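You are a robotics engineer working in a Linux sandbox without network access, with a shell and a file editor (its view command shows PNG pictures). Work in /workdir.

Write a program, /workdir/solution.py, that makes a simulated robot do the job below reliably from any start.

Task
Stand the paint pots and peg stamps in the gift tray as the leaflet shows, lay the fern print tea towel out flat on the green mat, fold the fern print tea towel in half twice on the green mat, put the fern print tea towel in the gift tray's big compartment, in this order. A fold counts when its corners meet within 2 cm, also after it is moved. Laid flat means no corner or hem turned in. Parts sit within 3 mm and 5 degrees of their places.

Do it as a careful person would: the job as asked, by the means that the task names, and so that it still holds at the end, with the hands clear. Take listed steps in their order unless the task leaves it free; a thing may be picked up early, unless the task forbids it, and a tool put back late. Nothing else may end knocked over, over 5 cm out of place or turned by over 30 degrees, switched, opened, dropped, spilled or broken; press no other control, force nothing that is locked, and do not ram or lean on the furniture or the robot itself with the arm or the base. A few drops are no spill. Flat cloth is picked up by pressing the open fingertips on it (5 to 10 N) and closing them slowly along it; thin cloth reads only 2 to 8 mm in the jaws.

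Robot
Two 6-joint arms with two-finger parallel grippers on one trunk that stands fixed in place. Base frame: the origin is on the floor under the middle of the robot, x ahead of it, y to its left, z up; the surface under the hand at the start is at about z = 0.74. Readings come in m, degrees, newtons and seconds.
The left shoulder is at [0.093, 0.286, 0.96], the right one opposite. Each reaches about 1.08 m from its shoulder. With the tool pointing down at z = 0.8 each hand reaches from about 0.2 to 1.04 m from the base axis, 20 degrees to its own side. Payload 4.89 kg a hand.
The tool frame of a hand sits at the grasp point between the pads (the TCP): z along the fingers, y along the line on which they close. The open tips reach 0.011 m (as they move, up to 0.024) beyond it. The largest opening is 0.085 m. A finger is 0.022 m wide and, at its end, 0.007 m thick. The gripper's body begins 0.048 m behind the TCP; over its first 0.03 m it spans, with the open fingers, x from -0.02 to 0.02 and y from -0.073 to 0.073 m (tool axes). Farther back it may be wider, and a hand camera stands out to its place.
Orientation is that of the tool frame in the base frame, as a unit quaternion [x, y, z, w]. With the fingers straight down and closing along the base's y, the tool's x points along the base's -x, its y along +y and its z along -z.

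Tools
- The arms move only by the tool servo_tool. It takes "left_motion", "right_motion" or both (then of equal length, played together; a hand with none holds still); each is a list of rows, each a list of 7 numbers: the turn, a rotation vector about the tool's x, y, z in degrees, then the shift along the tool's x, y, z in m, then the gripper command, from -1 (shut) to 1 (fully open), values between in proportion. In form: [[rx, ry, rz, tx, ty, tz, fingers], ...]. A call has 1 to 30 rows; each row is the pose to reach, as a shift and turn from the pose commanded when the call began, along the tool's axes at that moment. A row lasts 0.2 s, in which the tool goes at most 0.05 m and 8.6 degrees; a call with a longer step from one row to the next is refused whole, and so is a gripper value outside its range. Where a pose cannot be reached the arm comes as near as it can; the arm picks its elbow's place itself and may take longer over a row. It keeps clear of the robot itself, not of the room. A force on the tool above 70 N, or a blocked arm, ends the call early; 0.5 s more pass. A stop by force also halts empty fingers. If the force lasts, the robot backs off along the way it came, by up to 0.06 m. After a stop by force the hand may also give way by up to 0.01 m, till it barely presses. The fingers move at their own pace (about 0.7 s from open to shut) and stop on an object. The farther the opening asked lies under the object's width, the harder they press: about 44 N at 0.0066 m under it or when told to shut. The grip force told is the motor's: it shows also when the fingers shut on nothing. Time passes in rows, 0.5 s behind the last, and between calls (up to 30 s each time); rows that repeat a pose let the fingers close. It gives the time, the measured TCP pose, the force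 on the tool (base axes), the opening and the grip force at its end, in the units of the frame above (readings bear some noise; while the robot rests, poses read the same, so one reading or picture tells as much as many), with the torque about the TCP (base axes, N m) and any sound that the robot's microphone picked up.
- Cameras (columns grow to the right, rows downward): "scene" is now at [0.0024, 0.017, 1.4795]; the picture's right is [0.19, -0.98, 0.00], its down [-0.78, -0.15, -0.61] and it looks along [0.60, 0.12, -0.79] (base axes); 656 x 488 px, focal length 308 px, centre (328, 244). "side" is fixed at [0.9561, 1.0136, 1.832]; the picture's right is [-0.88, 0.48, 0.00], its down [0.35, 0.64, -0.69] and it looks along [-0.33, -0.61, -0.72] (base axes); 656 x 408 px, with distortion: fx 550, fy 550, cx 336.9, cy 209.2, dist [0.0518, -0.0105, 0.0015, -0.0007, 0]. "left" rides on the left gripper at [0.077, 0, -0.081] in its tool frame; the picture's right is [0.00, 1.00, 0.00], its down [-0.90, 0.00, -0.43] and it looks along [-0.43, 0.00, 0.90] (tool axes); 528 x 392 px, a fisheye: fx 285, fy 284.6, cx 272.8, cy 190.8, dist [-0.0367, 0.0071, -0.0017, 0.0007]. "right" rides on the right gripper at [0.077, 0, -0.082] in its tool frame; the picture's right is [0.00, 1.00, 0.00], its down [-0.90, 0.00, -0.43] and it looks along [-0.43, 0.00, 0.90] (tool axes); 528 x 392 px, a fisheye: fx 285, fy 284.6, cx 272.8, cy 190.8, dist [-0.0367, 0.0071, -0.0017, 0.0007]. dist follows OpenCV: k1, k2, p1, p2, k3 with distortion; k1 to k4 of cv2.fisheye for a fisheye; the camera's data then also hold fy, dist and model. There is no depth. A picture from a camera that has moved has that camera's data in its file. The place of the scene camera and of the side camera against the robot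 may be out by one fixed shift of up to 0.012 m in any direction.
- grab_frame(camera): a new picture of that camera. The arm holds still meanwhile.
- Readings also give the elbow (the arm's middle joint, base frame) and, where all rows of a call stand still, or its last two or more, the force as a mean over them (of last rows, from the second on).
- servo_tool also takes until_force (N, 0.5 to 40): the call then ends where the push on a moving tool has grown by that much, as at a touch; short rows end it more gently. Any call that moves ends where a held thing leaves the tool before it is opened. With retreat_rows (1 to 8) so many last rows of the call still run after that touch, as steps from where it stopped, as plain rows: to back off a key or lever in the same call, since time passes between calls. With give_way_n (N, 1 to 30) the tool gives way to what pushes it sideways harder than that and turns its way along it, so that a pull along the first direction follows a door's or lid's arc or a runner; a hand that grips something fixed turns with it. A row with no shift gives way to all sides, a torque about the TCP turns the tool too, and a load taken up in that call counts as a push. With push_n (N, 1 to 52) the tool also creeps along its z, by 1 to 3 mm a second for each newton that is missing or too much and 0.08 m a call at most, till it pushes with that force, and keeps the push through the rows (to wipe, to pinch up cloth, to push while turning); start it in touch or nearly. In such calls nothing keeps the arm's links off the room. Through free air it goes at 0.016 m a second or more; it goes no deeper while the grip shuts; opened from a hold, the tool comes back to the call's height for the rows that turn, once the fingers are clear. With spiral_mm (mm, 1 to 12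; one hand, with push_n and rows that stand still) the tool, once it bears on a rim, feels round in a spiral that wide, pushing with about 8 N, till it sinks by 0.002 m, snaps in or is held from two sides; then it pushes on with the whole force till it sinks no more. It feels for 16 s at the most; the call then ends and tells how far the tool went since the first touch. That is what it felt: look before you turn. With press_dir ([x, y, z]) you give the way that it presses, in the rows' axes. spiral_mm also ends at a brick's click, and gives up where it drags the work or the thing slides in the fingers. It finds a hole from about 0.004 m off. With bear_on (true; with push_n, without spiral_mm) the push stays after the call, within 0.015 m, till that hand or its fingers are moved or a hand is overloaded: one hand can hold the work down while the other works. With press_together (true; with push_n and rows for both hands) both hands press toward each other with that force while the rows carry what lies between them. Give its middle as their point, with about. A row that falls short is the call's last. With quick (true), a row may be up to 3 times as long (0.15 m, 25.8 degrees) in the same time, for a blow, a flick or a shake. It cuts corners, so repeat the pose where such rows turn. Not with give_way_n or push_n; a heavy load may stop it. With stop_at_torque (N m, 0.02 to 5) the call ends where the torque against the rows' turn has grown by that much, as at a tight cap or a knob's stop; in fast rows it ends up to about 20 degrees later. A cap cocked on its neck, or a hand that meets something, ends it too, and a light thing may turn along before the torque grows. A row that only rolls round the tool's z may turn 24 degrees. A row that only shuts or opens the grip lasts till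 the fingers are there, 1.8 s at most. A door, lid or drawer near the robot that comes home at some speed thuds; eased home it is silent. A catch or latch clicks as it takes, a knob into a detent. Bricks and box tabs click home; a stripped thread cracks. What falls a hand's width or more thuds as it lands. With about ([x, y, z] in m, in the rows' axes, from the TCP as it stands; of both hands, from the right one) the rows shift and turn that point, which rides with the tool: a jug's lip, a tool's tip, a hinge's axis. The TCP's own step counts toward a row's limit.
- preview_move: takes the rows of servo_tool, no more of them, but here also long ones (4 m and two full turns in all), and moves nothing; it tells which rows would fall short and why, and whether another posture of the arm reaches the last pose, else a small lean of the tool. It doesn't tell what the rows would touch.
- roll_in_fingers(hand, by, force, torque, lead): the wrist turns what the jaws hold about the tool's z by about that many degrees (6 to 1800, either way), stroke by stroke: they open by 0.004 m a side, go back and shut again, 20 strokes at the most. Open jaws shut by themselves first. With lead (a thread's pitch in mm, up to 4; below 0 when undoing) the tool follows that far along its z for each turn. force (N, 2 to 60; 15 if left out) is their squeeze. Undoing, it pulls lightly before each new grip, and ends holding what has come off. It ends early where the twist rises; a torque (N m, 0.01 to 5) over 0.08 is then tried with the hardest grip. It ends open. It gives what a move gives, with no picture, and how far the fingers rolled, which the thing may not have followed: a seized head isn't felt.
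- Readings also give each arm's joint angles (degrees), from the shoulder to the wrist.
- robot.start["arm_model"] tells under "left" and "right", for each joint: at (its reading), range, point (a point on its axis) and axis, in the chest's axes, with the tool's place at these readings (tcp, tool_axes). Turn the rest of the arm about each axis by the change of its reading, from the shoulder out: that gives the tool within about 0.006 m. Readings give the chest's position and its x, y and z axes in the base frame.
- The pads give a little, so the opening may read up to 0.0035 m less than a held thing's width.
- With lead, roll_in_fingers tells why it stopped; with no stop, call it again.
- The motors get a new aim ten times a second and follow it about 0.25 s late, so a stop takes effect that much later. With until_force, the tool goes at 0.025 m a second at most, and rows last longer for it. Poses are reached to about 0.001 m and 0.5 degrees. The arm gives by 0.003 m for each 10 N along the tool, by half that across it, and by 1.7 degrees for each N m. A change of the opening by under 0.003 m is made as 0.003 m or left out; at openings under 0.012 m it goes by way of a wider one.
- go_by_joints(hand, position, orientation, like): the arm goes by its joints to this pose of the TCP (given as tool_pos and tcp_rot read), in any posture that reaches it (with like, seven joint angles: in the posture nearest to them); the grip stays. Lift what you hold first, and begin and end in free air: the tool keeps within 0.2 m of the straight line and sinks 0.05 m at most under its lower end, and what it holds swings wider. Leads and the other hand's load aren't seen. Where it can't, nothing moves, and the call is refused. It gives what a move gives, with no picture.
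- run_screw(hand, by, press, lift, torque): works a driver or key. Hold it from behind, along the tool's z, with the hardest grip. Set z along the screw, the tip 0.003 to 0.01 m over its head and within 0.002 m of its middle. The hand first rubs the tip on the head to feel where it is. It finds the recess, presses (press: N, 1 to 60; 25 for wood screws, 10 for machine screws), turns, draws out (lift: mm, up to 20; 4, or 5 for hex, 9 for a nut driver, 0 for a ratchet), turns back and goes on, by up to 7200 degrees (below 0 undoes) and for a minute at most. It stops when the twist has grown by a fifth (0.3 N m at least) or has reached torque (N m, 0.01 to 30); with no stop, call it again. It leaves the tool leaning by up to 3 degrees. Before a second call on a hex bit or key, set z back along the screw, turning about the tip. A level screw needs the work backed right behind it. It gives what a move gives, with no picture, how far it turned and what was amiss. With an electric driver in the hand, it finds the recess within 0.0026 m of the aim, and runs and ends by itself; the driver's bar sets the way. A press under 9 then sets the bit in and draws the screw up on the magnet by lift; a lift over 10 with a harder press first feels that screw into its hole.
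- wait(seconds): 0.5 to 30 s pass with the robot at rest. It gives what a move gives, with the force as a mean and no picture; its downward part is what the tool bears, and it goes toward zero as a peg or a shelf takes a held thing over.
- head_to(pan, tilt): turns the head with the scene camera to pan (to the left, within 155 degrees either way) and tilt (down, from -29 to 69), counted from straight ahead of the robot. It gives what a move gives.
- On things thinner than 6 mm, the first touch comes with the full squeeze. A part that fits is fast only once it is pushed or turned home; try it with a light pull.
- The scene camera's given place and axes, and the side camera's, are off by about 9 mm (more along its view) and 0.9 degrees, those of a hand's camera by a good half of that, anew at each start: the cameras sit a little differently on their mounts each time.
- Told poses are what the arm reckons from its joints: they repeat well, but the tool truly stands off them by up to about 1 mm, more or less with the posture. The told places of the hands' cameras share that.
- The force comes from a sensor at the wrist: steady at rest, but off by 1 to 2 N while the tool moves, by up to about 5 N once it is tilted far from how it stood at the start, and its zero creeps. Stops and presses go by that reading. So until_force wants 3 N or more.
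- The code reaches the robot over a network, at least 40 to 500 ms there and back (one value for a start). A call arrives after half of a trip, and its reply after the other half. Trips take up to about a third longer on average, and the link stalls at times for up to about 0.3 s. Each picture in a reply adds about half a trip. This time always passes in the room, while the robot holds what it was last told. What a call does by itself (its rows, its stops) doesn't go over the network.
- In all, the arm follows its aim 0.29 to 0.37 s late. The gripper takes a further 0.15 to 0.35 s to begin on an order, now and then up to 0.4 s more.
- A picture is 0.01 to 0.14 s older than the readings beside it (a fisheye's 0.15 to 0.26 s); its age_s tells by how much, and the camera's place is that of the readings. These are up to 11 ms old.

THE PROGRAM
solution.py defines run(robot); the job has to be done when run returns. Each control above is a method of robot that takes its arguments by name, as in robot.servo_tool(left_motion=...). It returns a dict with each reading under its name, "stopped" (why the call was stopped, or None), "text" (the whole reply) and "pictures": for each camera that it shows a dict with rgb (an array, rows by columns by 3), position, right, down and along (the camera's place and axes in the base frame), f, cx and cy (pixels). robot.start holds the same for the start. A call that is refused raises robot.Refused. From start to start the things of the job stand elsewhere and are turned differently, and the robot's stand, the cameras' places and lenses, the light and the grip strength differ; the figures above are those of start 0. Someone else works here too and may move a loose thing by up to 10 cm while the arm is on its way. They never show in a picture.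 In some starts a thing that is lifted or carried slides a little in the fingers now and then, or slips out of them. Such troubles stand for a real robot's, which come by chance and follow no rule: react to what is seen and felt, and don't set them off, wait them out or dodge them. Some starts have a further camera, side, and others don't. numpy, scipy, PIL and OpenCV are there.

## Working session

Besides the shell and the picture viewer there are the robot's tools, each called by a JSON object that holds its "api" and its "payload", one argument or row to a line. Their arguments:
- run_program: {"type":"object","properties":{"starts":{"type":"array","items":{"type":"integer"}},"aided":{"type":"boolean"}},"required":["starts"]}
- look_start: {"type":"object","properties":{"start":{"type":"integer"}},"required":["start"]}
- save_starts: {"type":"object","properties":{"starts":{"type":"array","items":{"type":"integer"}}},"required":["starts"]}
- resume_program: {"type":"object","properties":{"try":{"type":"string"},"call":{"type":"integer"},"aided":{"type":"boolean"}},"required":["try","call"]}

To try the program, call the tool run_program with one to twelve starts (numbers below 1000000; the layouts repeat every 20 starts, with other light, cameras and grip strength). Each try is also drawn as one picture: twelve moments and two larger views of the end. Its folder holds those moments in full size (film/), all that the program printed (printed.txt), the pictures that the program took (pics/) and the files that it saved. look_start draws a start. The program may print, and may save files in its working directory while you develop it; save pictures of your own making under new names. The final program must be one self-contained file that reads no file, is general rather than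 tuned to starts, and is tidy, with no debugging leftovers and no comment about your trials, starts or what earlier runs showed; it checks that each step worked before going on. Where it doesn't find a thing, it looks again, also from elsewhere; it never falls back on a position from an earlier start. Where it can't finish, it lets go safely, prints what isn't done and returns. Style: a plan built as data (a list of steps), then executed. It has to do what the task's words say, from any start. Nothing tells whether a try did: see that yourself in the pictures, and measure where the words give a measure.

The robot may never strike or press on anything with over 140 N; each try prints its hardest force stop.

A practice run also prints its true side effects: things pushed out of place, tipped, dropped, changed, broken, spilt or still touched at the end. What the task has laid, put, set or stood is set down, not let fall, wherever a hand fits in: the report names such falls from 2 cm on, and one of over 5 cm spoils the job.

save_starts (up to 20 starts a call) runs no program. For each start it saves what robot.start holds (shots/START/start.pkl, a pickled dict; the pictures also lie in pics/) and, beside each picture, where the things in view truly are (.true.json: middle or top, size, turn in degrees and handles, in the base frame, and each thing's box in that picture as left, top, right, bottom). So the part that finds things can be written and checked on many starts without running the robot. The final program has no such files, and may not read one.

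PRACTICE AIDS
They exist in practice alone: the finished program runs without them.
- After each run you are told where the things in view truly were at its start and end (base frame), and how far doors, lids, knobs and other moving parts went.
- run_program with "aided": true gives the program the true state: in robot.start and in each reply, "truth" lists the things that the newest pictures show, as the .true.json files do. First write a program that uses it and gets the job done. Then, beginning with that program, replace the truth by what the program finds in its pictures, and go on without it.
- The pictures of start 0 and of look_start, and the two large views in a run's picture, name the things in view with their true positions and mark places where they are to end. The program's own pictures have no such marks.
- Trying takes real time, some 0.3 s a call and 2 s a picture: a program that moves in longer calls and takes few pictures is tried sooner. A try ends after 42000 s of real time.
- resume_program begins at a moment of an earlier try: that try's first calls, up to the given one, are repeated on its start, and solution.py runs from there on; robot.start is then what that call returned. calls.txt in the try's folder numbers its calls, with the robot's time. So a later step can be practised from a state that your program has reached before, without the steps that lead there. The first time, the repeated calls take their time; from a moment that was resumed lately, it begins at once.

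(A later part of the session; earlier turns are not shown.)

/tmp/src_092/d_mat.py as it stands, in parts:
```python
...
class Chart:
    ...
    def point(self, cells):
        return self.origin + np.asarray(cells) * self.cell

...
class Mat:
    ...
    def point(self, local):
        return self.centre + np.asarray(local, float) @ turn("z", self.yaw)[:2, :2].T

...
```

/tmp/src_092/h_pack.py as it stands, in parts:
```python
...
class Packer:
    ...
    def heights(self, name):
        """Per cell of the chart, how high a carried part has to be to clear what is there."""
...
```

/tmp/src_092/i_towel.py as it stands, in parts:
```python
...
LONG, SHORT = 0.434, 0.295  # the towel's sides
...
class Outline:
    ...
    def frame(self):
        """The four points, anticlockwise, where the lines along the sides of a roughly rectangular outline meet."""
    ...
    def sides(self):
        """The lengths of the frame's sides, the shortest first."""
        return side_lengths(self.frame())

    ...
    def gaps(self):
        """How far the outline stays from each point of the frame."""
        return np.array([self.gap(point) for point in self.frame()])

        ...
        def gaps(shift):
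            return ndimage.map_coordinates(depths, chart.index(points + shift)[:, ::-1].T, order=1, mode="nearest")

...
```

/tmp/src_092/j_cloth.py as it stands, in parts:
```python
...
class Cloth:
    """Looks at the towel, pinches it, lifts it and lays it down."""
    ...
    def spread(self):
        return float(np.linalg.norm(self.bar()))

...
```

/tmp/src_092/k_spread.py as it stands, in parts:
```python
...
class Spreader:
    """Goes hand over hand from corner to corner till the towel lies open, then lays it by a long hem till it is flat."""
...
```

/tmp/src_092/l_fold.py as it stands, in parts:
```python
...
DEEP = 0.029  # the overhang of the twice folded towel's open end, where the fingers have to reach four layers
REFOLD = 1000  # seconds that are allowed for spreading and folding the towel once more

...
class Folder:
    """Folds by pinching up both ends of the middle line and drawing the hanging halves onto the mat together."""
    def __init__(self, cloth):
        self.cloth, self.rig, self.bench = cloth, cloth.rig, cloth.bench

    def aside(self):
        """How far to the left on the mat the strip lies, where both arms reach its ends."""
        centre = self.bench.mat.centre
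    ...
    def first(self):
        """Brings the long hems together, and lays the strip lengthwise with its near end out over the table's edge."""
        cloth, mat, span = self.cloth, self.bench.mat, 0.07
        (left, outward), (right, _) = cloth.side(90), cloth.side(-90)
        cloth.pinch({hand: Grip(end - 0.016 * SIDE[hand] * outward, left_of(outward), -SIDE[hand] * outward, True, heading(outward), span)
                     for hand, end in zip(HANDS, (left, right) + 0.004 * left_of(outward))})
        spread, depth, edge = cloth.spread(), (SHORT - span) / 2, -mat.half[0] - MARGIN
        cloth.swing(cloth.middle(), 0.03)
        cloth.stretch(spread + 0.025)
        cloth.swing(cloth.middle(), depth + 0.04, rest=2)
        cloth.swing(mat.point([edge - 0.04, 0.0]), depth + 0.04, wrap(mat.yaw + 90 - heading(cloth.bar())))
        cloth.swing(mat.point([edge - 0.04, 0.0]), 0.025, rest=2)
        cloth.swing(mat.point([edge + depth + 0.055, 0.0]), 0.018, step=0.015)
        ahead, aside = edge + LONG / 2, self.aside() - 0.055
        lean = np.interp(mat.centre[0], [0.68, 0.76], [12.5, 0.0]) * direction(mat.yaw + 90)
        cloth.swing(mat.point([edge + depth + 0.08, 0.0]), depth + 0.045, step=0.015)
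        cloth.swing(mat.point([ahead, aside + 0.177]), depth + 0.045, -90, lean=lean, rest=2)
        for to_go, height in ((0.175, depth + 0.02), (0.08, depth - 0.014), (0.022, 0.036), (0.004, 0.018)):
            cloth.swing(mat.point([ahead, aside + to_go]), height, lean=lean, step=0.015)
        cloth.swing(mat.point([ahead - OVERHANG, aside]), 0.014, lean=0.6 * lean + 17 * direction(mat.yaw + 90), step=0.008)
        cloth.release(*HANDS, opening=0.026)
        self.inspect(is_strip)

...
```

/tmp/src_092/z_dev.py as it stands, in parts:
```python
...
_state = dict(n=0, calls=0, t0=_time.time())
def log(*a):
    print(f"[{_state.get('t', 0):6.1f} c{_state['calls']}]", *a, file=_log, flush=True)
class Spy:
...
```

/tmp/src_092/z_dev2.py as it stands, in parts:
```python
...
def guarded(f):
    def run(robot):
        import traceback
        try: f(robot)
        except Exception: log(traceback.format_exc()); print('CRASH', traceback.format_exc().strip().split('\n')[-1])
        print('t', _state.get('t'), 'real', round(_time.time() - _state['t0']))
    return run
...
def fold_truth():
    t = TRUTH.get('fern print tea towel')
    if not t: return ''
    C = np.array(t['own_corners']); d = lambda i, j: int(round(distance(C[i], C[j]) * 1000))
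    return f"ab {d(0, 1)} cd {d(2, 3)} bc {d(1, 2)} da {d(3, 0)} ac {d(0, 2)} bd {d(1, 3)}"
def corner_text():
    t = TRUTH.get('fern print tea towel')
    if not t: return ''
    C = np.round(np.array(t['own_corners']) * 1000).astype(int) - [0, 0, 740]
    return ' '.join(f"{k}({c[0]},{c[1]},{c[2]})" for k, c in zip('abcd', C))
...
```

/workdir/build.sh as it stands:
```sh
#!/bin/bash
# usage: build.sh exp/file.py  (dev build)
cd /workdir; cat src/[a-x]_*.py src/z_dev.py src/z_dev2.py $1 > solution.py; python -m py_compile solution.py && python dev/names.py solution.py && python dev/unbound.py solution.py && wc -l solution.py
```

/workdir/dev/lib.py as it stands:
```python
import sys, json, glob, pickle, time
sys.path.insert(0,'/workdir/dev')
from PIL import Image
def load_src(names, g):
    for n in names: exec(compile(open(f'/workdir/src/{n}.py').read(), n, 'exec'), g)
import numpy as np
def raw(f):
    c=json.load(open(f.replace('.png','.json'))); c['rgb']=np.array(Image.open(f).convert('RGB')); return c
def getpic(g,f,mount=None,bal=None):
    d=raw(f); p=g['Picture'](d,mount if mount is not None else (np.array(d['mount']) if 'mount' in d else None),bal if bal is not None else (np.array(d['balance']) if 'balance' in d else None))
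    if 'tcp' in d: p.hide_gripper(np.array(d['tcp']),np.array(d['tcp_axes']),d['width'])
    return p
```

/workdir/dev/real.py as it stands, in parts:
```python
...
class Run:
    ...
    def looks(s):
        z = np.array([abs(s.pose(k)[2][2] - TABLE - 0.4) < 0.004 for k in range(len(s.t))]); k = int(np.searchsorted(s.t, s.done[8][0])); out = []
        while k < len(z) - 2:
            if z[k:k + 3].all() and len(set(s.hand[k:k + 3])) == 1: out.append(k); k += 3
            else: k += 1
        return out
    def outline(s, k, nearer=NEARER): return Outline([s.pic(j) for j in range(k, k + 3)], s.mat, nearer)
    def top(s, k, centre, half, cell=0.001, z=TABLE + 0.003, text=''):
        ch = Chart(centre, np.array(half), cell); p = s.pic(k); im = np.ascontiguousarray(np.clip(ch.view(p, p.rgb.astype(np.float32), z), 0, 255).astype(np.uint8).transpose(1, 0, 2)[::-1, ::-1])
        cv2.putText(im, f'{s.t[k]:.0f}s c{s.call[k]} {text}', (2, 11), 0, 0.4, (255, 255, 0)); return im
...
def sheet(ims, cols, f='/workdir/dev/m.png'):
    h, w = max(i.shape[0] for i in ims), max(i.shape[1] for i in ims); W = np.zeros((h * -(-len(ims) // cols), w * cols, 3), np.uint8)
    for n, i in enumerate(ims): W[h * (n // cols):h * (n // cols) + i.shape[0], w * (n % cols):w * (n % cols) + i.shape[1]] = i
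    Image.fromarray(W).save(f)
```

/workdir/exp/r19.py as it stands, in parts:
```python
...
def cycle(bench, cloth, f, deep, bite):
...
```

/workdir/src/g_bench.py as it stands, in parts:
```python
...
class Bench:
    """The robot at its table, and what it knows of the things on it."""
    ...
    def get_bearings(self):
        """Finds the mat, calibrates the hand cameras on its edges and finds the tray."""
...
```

View /workdir/dev/m.png

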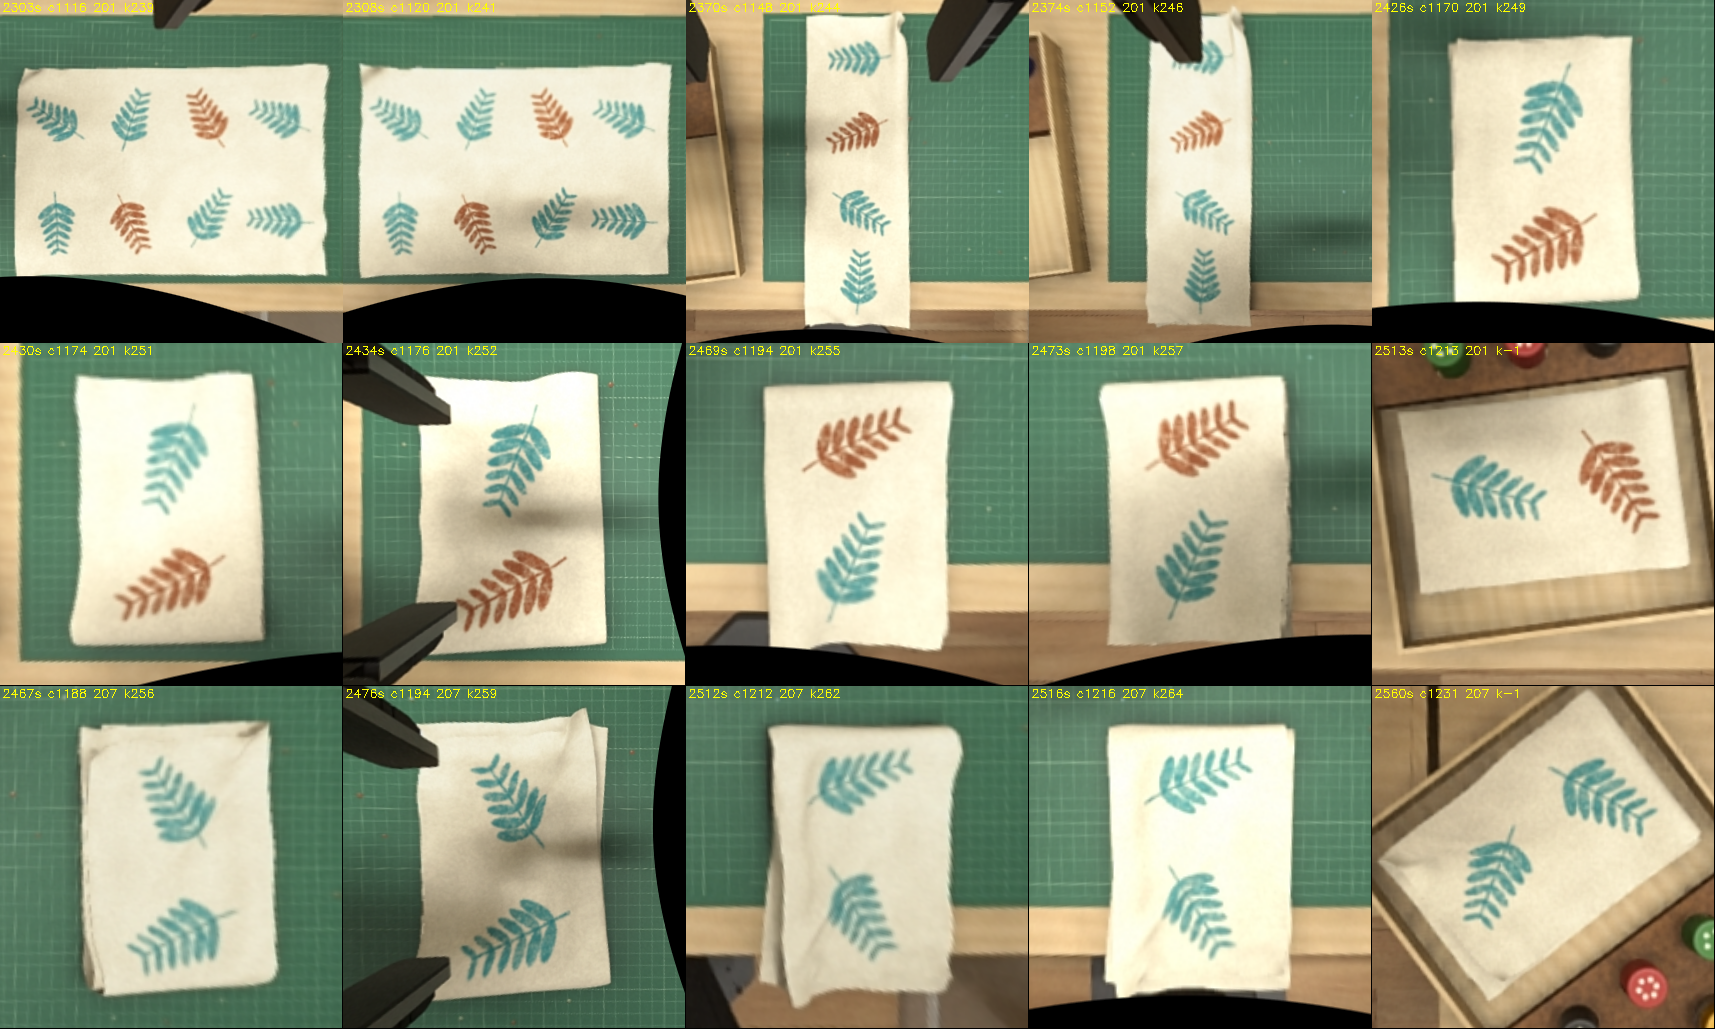

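```bash
cd /workdir; cat > dev/t_fl.py <<'EOF'
from real import *
for d in sorted(glob.glob('runs/' + sys.argv[1])):
    try: r = Run(d); L = r.looks()
    except Exception as e: continue
    for t, what in r.done:
        if what.startswith('lay the towel'):
            k = max(j for j in L if r.t[j] <= t + 1); o = r.outline(k, 0.0); F = o.frame()
            h = [o.heights[np.linalg.norm(o.points - p, axis=1) < 0.025].mean() for p in F]
            print(d[-3:], t, k, o.sides() * 1000, ' '.join(f'{g * 1000:4.1f}/{x * 1000:3.1f}' for g, x in zip(o.gaps(), h)), 'sum %.1f' % (1000 * max(o.gaps() + h)))
EOF
(python dev/t_fl.py '088_*' > /tmp/a.txt; python dev/t_fl.py '086_start12*' >> /tmp/a.txt) & (python dev/t_fl.py '092_*' > /tmp/b.txt;  python dev/t_fl.py '086_start13*' >> /tmp/b.txt); wait; cat /tmp/a.txt /tmp/b.txt; for d in runs/087_* runs/085_*; do if grep -q FOLD $d/log.txt 2>/dev/null; then echo $d; sed -n '/START/,/FOLD/p' $d/log.txt | grep -E "stretch|FOLD" | cut -c1-130; fi; done
```

```text
180 693 89 [295. 299. 435. 438.]  3.9/4.6  2.1/1.0  4.3/0.3  2.4/3.1 sum 8.4
180 1041 132 [296. 297. 436. 438.]  1.8/1.9  3.2/0.8  3.8/2.0  3.5/3.3 sum 6.7
180 1872 219 [293. 297. 436. 438.]  3.4/4.5  2.9/2.9  2.1/0.2  2.3/2.3 sum 7.9
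182 693 77 [295. 296. 436. 436.]  1.5/3.9  3.1/1.9  1.6/0.5  1.1/1.7 sum 5.4
183 1838 179 [296. 297. 436. 438.]  7.6/11.4  5.7/4.4  2.9/2.9  2.6/2.3 sum 19.1
185 758 86 [295. 296. 435. 438.]  2.1/2.7  4.6/0.4  3.7/0.8  2.2/3.5 sum 5.7
186 1222 139 [295. 298. 437. 438.]  2.4/1.8  2.8/4.8  2.0/5.8  2.0/3.3 sum 7.8
188 776 94 [295. 299. 433. 437.]  2.7/3.0  4.5/2.1  1.4/1.0  2.9/3.6 sum 6.6
191 1254 144 [292. 296. 435. 437.]  2.1/3.0 10.0/11.7  4.8/3.4  4.5/6.4 sum 21.7
193 1001 104 [292. 297. 436. 437.]  4.4/3.7  3.5/3.8  3.9/0.4  1.0/2.5 sum 8.2
193 1471 158 [294. 294. 433. 439.]  1.9/1.3  2.6/3.2  2.7/0.9  1.4/2.5 sum 5.8
193 2227 241 [288. 289. 432. 437.]  2.6/2.7  2.1/6.1  0.9/3.1  5.5/4.0 sum 9.4
194 1262 137 [294. 299. 435. 438.]  2.8/3.8  2.5/3.1  2.5/7.4  2.1/3.0 sum 9.9
195 693 75 [292. 299. 434. 439.]  2.4/1.7  4.2/2.3  0.6/1.0  5.5/3.0 sum 8.5
197 908 109 [292. 294. 433. 439.]  2.3/0.8  4.8/0.0  7.0/3.5  1.7/2.5 sum 10.5
197 1868 211 [294. 297. 436. 437.]  0.9/2.0  1.7/2.3  2.7/0.1  1.7/0.3 sum 4.0
199 1016 98 [292. 293. 435. 438.]  0.9/5.3  3.4/2.9  3.4/3.1  4.2/3.1 sum 7.4
199 2174 228 [290. 297. 435. 437.]  4.4/1.5  0.9/0.7  1.5/7.5  4.0/4.1 sum 8.9
120 747 86 [293. 294. 435. 438.]  3.0/3.6  0.8/2.3  3.2/3.0  2.1/3.0 sum 6.6
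121 808 93 [294. 295. 435. 441.]  2.7/0.8  1.2/3.3  2.3/1.8  2.7/1.1 sum 4.5
123 1182 122 [295. 298. 436. 439.]  3.1/1.5  1.5/1.5  3.8/0.8  4.9/3.0 sum 7.9
123 2064 212 [295. 297. 435. 437.]  3.6/4.6  3.2/2.6  4.2/16.2  3.2/3.0 sum 20.4
127 1036 115 [297. 301. 437. 437.]  1.0/2.8  1.2/1.6  3.8/1.8  3.6/2.6 sum 6.2
129 778 77 [296. 297. 437. 439.]  1.6/3.3  4.6/5.6  3.1/2.4  2.1/2.7 sum 10.2
201 1133 122 [291. 296. 434. 436.]  1.6/1.8  1.0/1.6  5.0/10.3  2.3/2.4 sum 15.3
201 2308 239 [289. 296. 435. 439.]  3.0/3.7  2.2/4.0 10.1/12.1  3.8/0.6 sum 22.1
204 870 92 [292. 299. 438. 438.]  1.9/4.4  3.2/1.3  1.8/1.0  2.5/2.7 sum 6.3
207 1288 131 [294. 296. 433. 437.]  1.4/2.6  4.6/2.5  4.9/3.9  3.1/2.8 sum 8.7
207 1800 187 [295. 298. 435. 437.]  2.1/2.5  4.7/2.6  2.1/1.6  5.3/4.8 sum 10.1
207 2346 246 [295. 298. 432. 437.]  1.4/2.1  2.5/4.4  2.8/1.7  2.4/3.1 sum 6.9
208 1292 144 [295. 297. 434. 437.]  0.5/3.2  4.1/2.1  1.1/2.0  3.1/4.4 sum 7.5
209 777 87 [295. 296. 436. 440.]  2.0/2.6  3.3/5.4  2.4/1.8  3.8/2.4 sum 8.6
210 869 97 [292. 298. 435. 438.]  2.8/2.7  2.4/1.0  2.0/1.9  2.1/3.5 sum 5.6
211 836 94 [294. 295. 434. 439.]  4.4/5.9  3.8/4.0  4.5/0.9  1.8/5.3 sum 10.3
212 751 77 [294. 298. 437. 438.]  1.6/1.3  5.3/0.5  0.6/1.5  1.6/0.5 sum 5.8
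213 650 76 [296. 296. 437. 438.]  2.1/2.3  0.9/1.0  0.8/1.3  3.0/1.3 sum 4.4
216 1061 136 [291. 298. 436. 437.]  2.4/2.1  4.3/2.6  3.1/0.2  0.3/0.5 sum 6.9
218 706 83 [293. 295. 434. 439.]  2.4/3.5  8.6/5.4  3.7/1.3  2.1/3.1 sum 13.9
219 965 117 [294. 298. 437. 439.]  2.3/3.6  3.9/1.8  3.1/2.2  2.5/4.4 sum 6.9
219 1362 164 [294. 295. 435. 436.]  4.7/4.5  2.1/6.6  1.8/5.1  4.4/5.4 sum 9.8
219 1679 207 [291. 296. 434. 438.]  1.3/2.3  2.1/1.2  2.6/1.5  3.2/5.3 sum 8.5
219 2282 276 [292. 295. 435. 437.]  1.6/1.1  2.3/4.6  4.2/2.2  3.3/3.0 sum 6.8
130 828 104 [291. 297. 437. 439.]  1.8/1.4  2.5/2.6  2.3/0.6  2.3/0.5 sum 5.2
132 1028 105 [294. 297. 435. 437.]  1.9/3.7  3.3/2.6  1.7/2.2  3.9/4.4 sum 8.2
133 694 78 [294. 297. 437. 438.]  1.3/2.1  1.2/2.3  0.9/0.9  2.5/0.6 sum 3.5
135 1519 156 [291. 300. 438. 438.]  3.6/3.8  2.3/1.1  3.8/2.2  3.4/2.6 sum 7.4
136 890 97 [296. 298. 436. 438.]  1.5/4.3  1.2/2.8  3.1/1.1  2.4/4.3 sum 6.7
138 984 100 [295. 298. 435. 437.]  1.2/2.9  5.6/5.8  1.3/0.0  2.4/2.4 sum 11.4
runs/087_start141
[ 551.5 c301] stretch 0.407 -> 0.410 of 0.431 [0.0036, 0.0032] ['a [-3, 108, 16]', 'b [15, 91, 14]']
[ 599.6 c336] FOLD ab 432 cd 436 bc 20 da 13 ac 429 bd 439 [132.1 149.2 430.4 437.2] [2.3 1.9 2.9 6.1] a(955,90,12) b(523,74,7) c(
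runs/087_start152
[ 294.4 c176] stretch 0.406 -> 0.410 of 0.430 [0.0033, 0.003] ['d [-11, 110, 23]', 'b [8, -107, 25]']
[ 337.0 c211] FOLD ab 432 cd 437 bc 12 da 4 ac 434 bd 435 [147.1 150.  429.5 435. ] [0.8 0.9 4.8 3.4] a(854,59,1) b(422,57,-7) c(4
runs/087_start161
[ 365.9 c197] stretch 0.404 -> 0.408 of 0.429 [0.0035, 0.0027] ['a [-11, 110, 24]', 'b [12, 107, 17]']
[ 415.8 c232] FOLD ab 432 cd 430 bc 19 da 5 ac 435 bd 427 [135.1 148.6 433.3 440.5] [3.9 5.1 4.4 2.6] a(967,66,1) b(536,89,11) c(5
runs/085_start100
runs/085_start101
runs/085_start102
runs/085_start105
runs/085_start106
runs/085_start108
runs/085_start111
runs/085_start112
runs/085_start114
runs/085_start117
runs/085_start119
```

```bash
cd /workdir; cat > dev/t_rd.py <<'EOF'
from real import *
ims = []
for n, ks in (('092_start219', (122, 169, 212, 281)), ('092_start207', (136, 192, 251)), ('088_start180', (94, 137)), ('092_start210', (102,))):
    r = Run(f'runs/{n}')
    for k in ks: ims.append(r.top(k + 2, r.outline(k).frame().mean(0), (0.24, 0.1), 0.0012, text=f'{n[-3:]}'))
    for k in ks: ims.append(r.top(k - 3, r.mat.centre, (0.19, 0.25), 0.003, text=f'{n[-3:]}'))
sheet([i for i in ims if i.shape[0] > 300] + [i for i in ims if i.shape[0] < 300], 10)
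Image.open('dev/m.png').crop((0, 0, 1680, 530)).save('dev/m.png')
EOF
python dev/t_rd.py
```

```text
(no output)
```

View /workdir/dev/m.png

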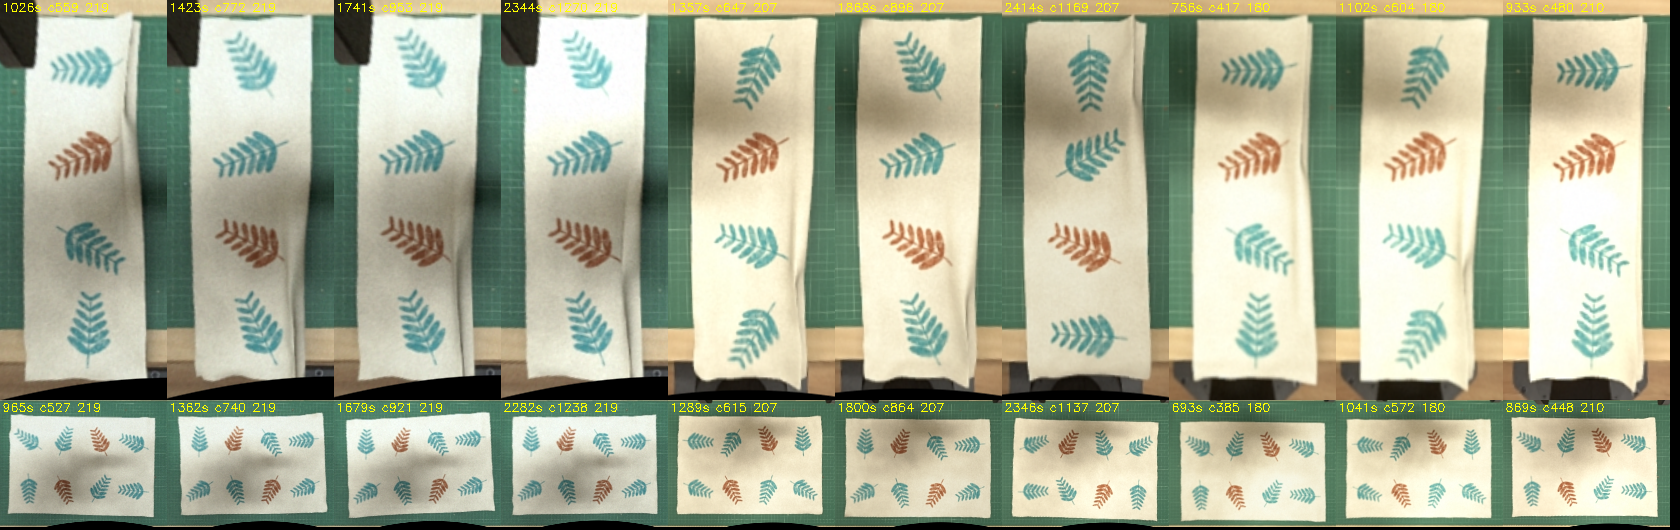

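```bash
cd /workdir; ls -t exp | head -30 | tr '\n' ' '; grep -n "span" exp/r*.py exp/e*.py exp/f*.py 2>/dev/null | cut -c1-220 | head -30; grep -l "legs(" runs/*/solution.py | sed 's/_start.*//' | uniq | tr '\n' ' '
```

```text
s3.py s2.py s1.py res.py e3.py full.py s5.py s4.py head.py res.json r16.py e2.py r19.py r18.py dry.py e1.py pv2.py r17.py pv.py r15.py r14.py r13.py r12.py r11.py r10.py r9.py t5.py r8.py r7.py r6.py exp/r10.py:6:    span, inset, force = 0.07, 0.022, 9
exp/r10.py:10:    rig.move(left=(at(hem + [0, 0.075], TABLE + 0.045),), right=(cloth.touching(spot, axes, span) + 0.1 * UP, axes, span), rest=1)
exp/r10.py:11:    place = cloth.touching(spot, axes, span)
exp/r11.py:1:def fold2(robot, span=0.085, inset=0.022, inset_crease=0.022, low=0.025, offset=0.0, force=9.0, stop=-0.0):
exp/r11.py:12:    grips = {hand: Grip(end - SIDE[hand] * (inset if hand == hem_hand else inset_crease) * along + offset * way, left_of(along), -SIDE[hand] * along, True, -90.0 * SIDE[hand], span)
exp/r11.py:15:    depth, spread = (across - span) / 2, cloth.spread()
exp/r12.py:3:    cloth.look(); f = Folder(cloth); span = stages[0][0]
exp/r12.py:11:    grips = {hand: Grip(end - SIDE[hand] * inset * along + offset * way, left_of(along), -SIDE[hand] * along, True, -90.0 * SIDE[hand], span)
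exp/r13.py:15:def fold_a(bench, cloth, span=0.085, inset=0.016):
exp/r13.py:18:    grips = {hand: Grip(end - SIDE[hand] * inset * along, left_of(along), -SIDE[hand] * along, True, -90.0 * SIDE[hand], span) for hand, end in (("left", left), ("right", right))}
exp/r13.py:20:    comb(cloth, (across - span) / 2, -0.025, wrap(mat.yaw + 90 - heading(cloth.bar())), 12)
exp/r13.py:22:def fold_b(bench, cloth, span=0.085, fresh=True, inset=0.02, pitch=12):
exp/r13.py:26:    grips = {hand: Grip(end - SIDE[hand] * inset * along, left_of(along), -SIDE[hand] * along, True, heading(-SIDE[hand] * along), span, pitch=pitch) for hand, end in (("left", left), ("right", right))}
exp/r13.py:28:    comb(cloth, (across - span) / 2, 0.02, wrap(mat.yaw + 90 - heading(cloth.bar())), 0, -mat.centre[1])
exp/r14.py:19:def fold_a(bench, cloth, span=0.085, inset=0.016, after=12, **k):
exp/r14.py:22:    grips = {hand: Grip(end - SIDE[hand] * inset * along, left_of(along), -SIDE[hand] * along, True, -90.0 * SIDE[hand], span) for hand, end in (("left", left), ("right", right))}
exp/r14.py:24:    comb(cloth, (across - span) / 2, -0.025, wrap(mat.yaw + 90 - heading(cloth.bar())), after, **k)
exp/r14.py:32:def fold_b(bench, cloth, span=0.042, fresh=True, insets=(0.025, 0.016), pitch=8, **k):
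exp/r14.py:36:    grips = {hand: Grip(end - SIDE[hand] * inset * along, left_of(along), -SIDE[hand] * along, True, heading(-SIDE[hand] * along), span, pitch=pitch) for hand, end, inset in zip(HANDS, (left, right), insets
exp/r14.py:38:    comb(cloth, (across - span) / 2, 0.04, wrap(mat.yaw + 90 - heading(cloth.bar())), 0, -mat.centre[1], **k)
exp/r14.py:40:def fold_b1(bench, cloth, span=0.085, fresh=True, hand='left', **k):
exp/r14.py:44:    cloth.pinch({hand: Grip((left + right) / 2, left_of(along), along, True, heading(along), span)}); legs(rig, 'shut', [hand])
exp/r14.py:45:    comb(cloth, (across - span) / 2, 0.02, wrap(mat.yaw - 90 * SIDE[hand] - heading(along)), 0, 0.0, **k)
exp/r14.py:50:    places = {h: cloth.touching(grip.start, rig.aim[h][1], grip.span) for h, grip in grips.items()}
exp/r14.py:55:        rig.play({h: rig.track(h, [(None, None, g.span * (1 - share))] * 2) for h, g in grips.items()}, push_n=press)
exp/r14.py:59:def diag(bench, cloth, span=0.085, insets=(0.025, 0.016), pitch=12, **k):
exp/r14.py:62:    grips = {hand: Grip(end - SIDE[hand] * inset * along, left_of(along), -SIDE[hand] * along, True, heading(-SIDE[hand] * along), span, pitch=pitch) for hand, end, inset in zip(HANDS, (left, right), insets
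exp/r14.py:71:def stow(bench, cloth, span=0.05, dip=0.004, out=0.004, side=0.0, undo=0.045, stop=False):
exp/r14.py:75:    cloth.pinch({"left": Grip(spine - (span - out) * outward, -outward, -outward, yaw=-90.0, span=span, dip=dip)}); legs(rig, 'shut', ['left'])
exp/r14.py:76:    depth, yaw = length - span + out, swivel(rig.aim["left"][1])
runs/037 runs/038 runs/039 runs/040 runs/041 runs/042 runs/043 runs/044 runs/045 runs/046 runs/047 runs/048 runs/049 runs/050 runs/051 runs/052 runs/056 runs/058 runs/059 runs/060 runs/063 runs/066 runs/068 runs/069 runs/070 runs/071 runs/072 runs/073 runs/074 runs/075 runs/076 runs/077 runs/078 runs/079 runs/080 runs/081 runs/082 runs/083 runs/084 runs/087 
```

```bash
cd /workdir; python - <<'EOF'
p='src/l_fold.py'; s=open(p).read()
s=s.replace('''        self.cloth, self.rig, self.bench = cloth, cloth.rig, cloth.bench

    def aside''','''        self.cloth, self.rig, self.bench = cloth, cloth.rig, cloth.bench
        self.spans = itertools.cycle(CREASE_SPANS)

    def aside''')
s=s.replace("cloth, mat, span = self.cloth, self.bench.mat, 0.07","cloth, mat, span = self.cloth, self.bench.mat, next(self.spans)")
s=s.replace("ahead, aside = edge + LONG / 2, self.aside() - 0.055","ahead, aside = edge + LONG / 2, self.aside() + 0.0575 - depth")
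s=s.replace("mat.point([ahead, aside + 0.177])","mat.point([ahead, aside + depth + 0.0645])")
s=s.replace("((0.175, depth + 0.02), (0.08, depth - 0.014),","((depth + 0.0625, depth + 0.02), (depth - 0.0325, depth - 0.014),")
s=s.replace('''REFOLD = 1000''','''CREASE_SPANS = 0.04, 0.07  # the openings from which the first crease is pinched up, in turn from one attempt to the next
REFOLD = 1000''')
open(p,'w').write(s)
EOF
cat > exp/s6.py <<'EOF'
_state['cap'] = 305
Spreader.is_flat = lambda self, o, gap=0, shortfall=0, stray=0, _f=Spreader.is_flat: _f(self, o, 0.03, 0.016, 0.02)
_adv = Spreader.advance
def adv(self): self.strokes_left = min(self.strokes_left, 1); return _adv(self)
Spreader.advance = adv
def run_(robot):
    bench = Bench(robot); cloth = Cloth(bench); sp = Spreader(cloth); bench.get_bearings(); f = Folder(cloth)
    sp.spread(); o = cloth.outline; print('flat', _state['t'], o.sides() * 1000, o.gaps() * 1000); _state['cap'] = 385
    for step in (f.first, f.second):
        try: step()
        except Trouble as e: print(e); break
        finally: o = cloth.outline; print(step.__name__, fold_truth(), o.sides() * 1000, o.gaps() * 1000, _state['o']); log('FOLD', corner_text())
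        if _state['t'] > 325: break
def run(robot):
    guarded(lambda robot: run_(Spy(robot)))(robot); raise SystemError
EOF
./build.sh exp/s6.py
```

```text
ATTR? outline min 574
2476 solution.py
```

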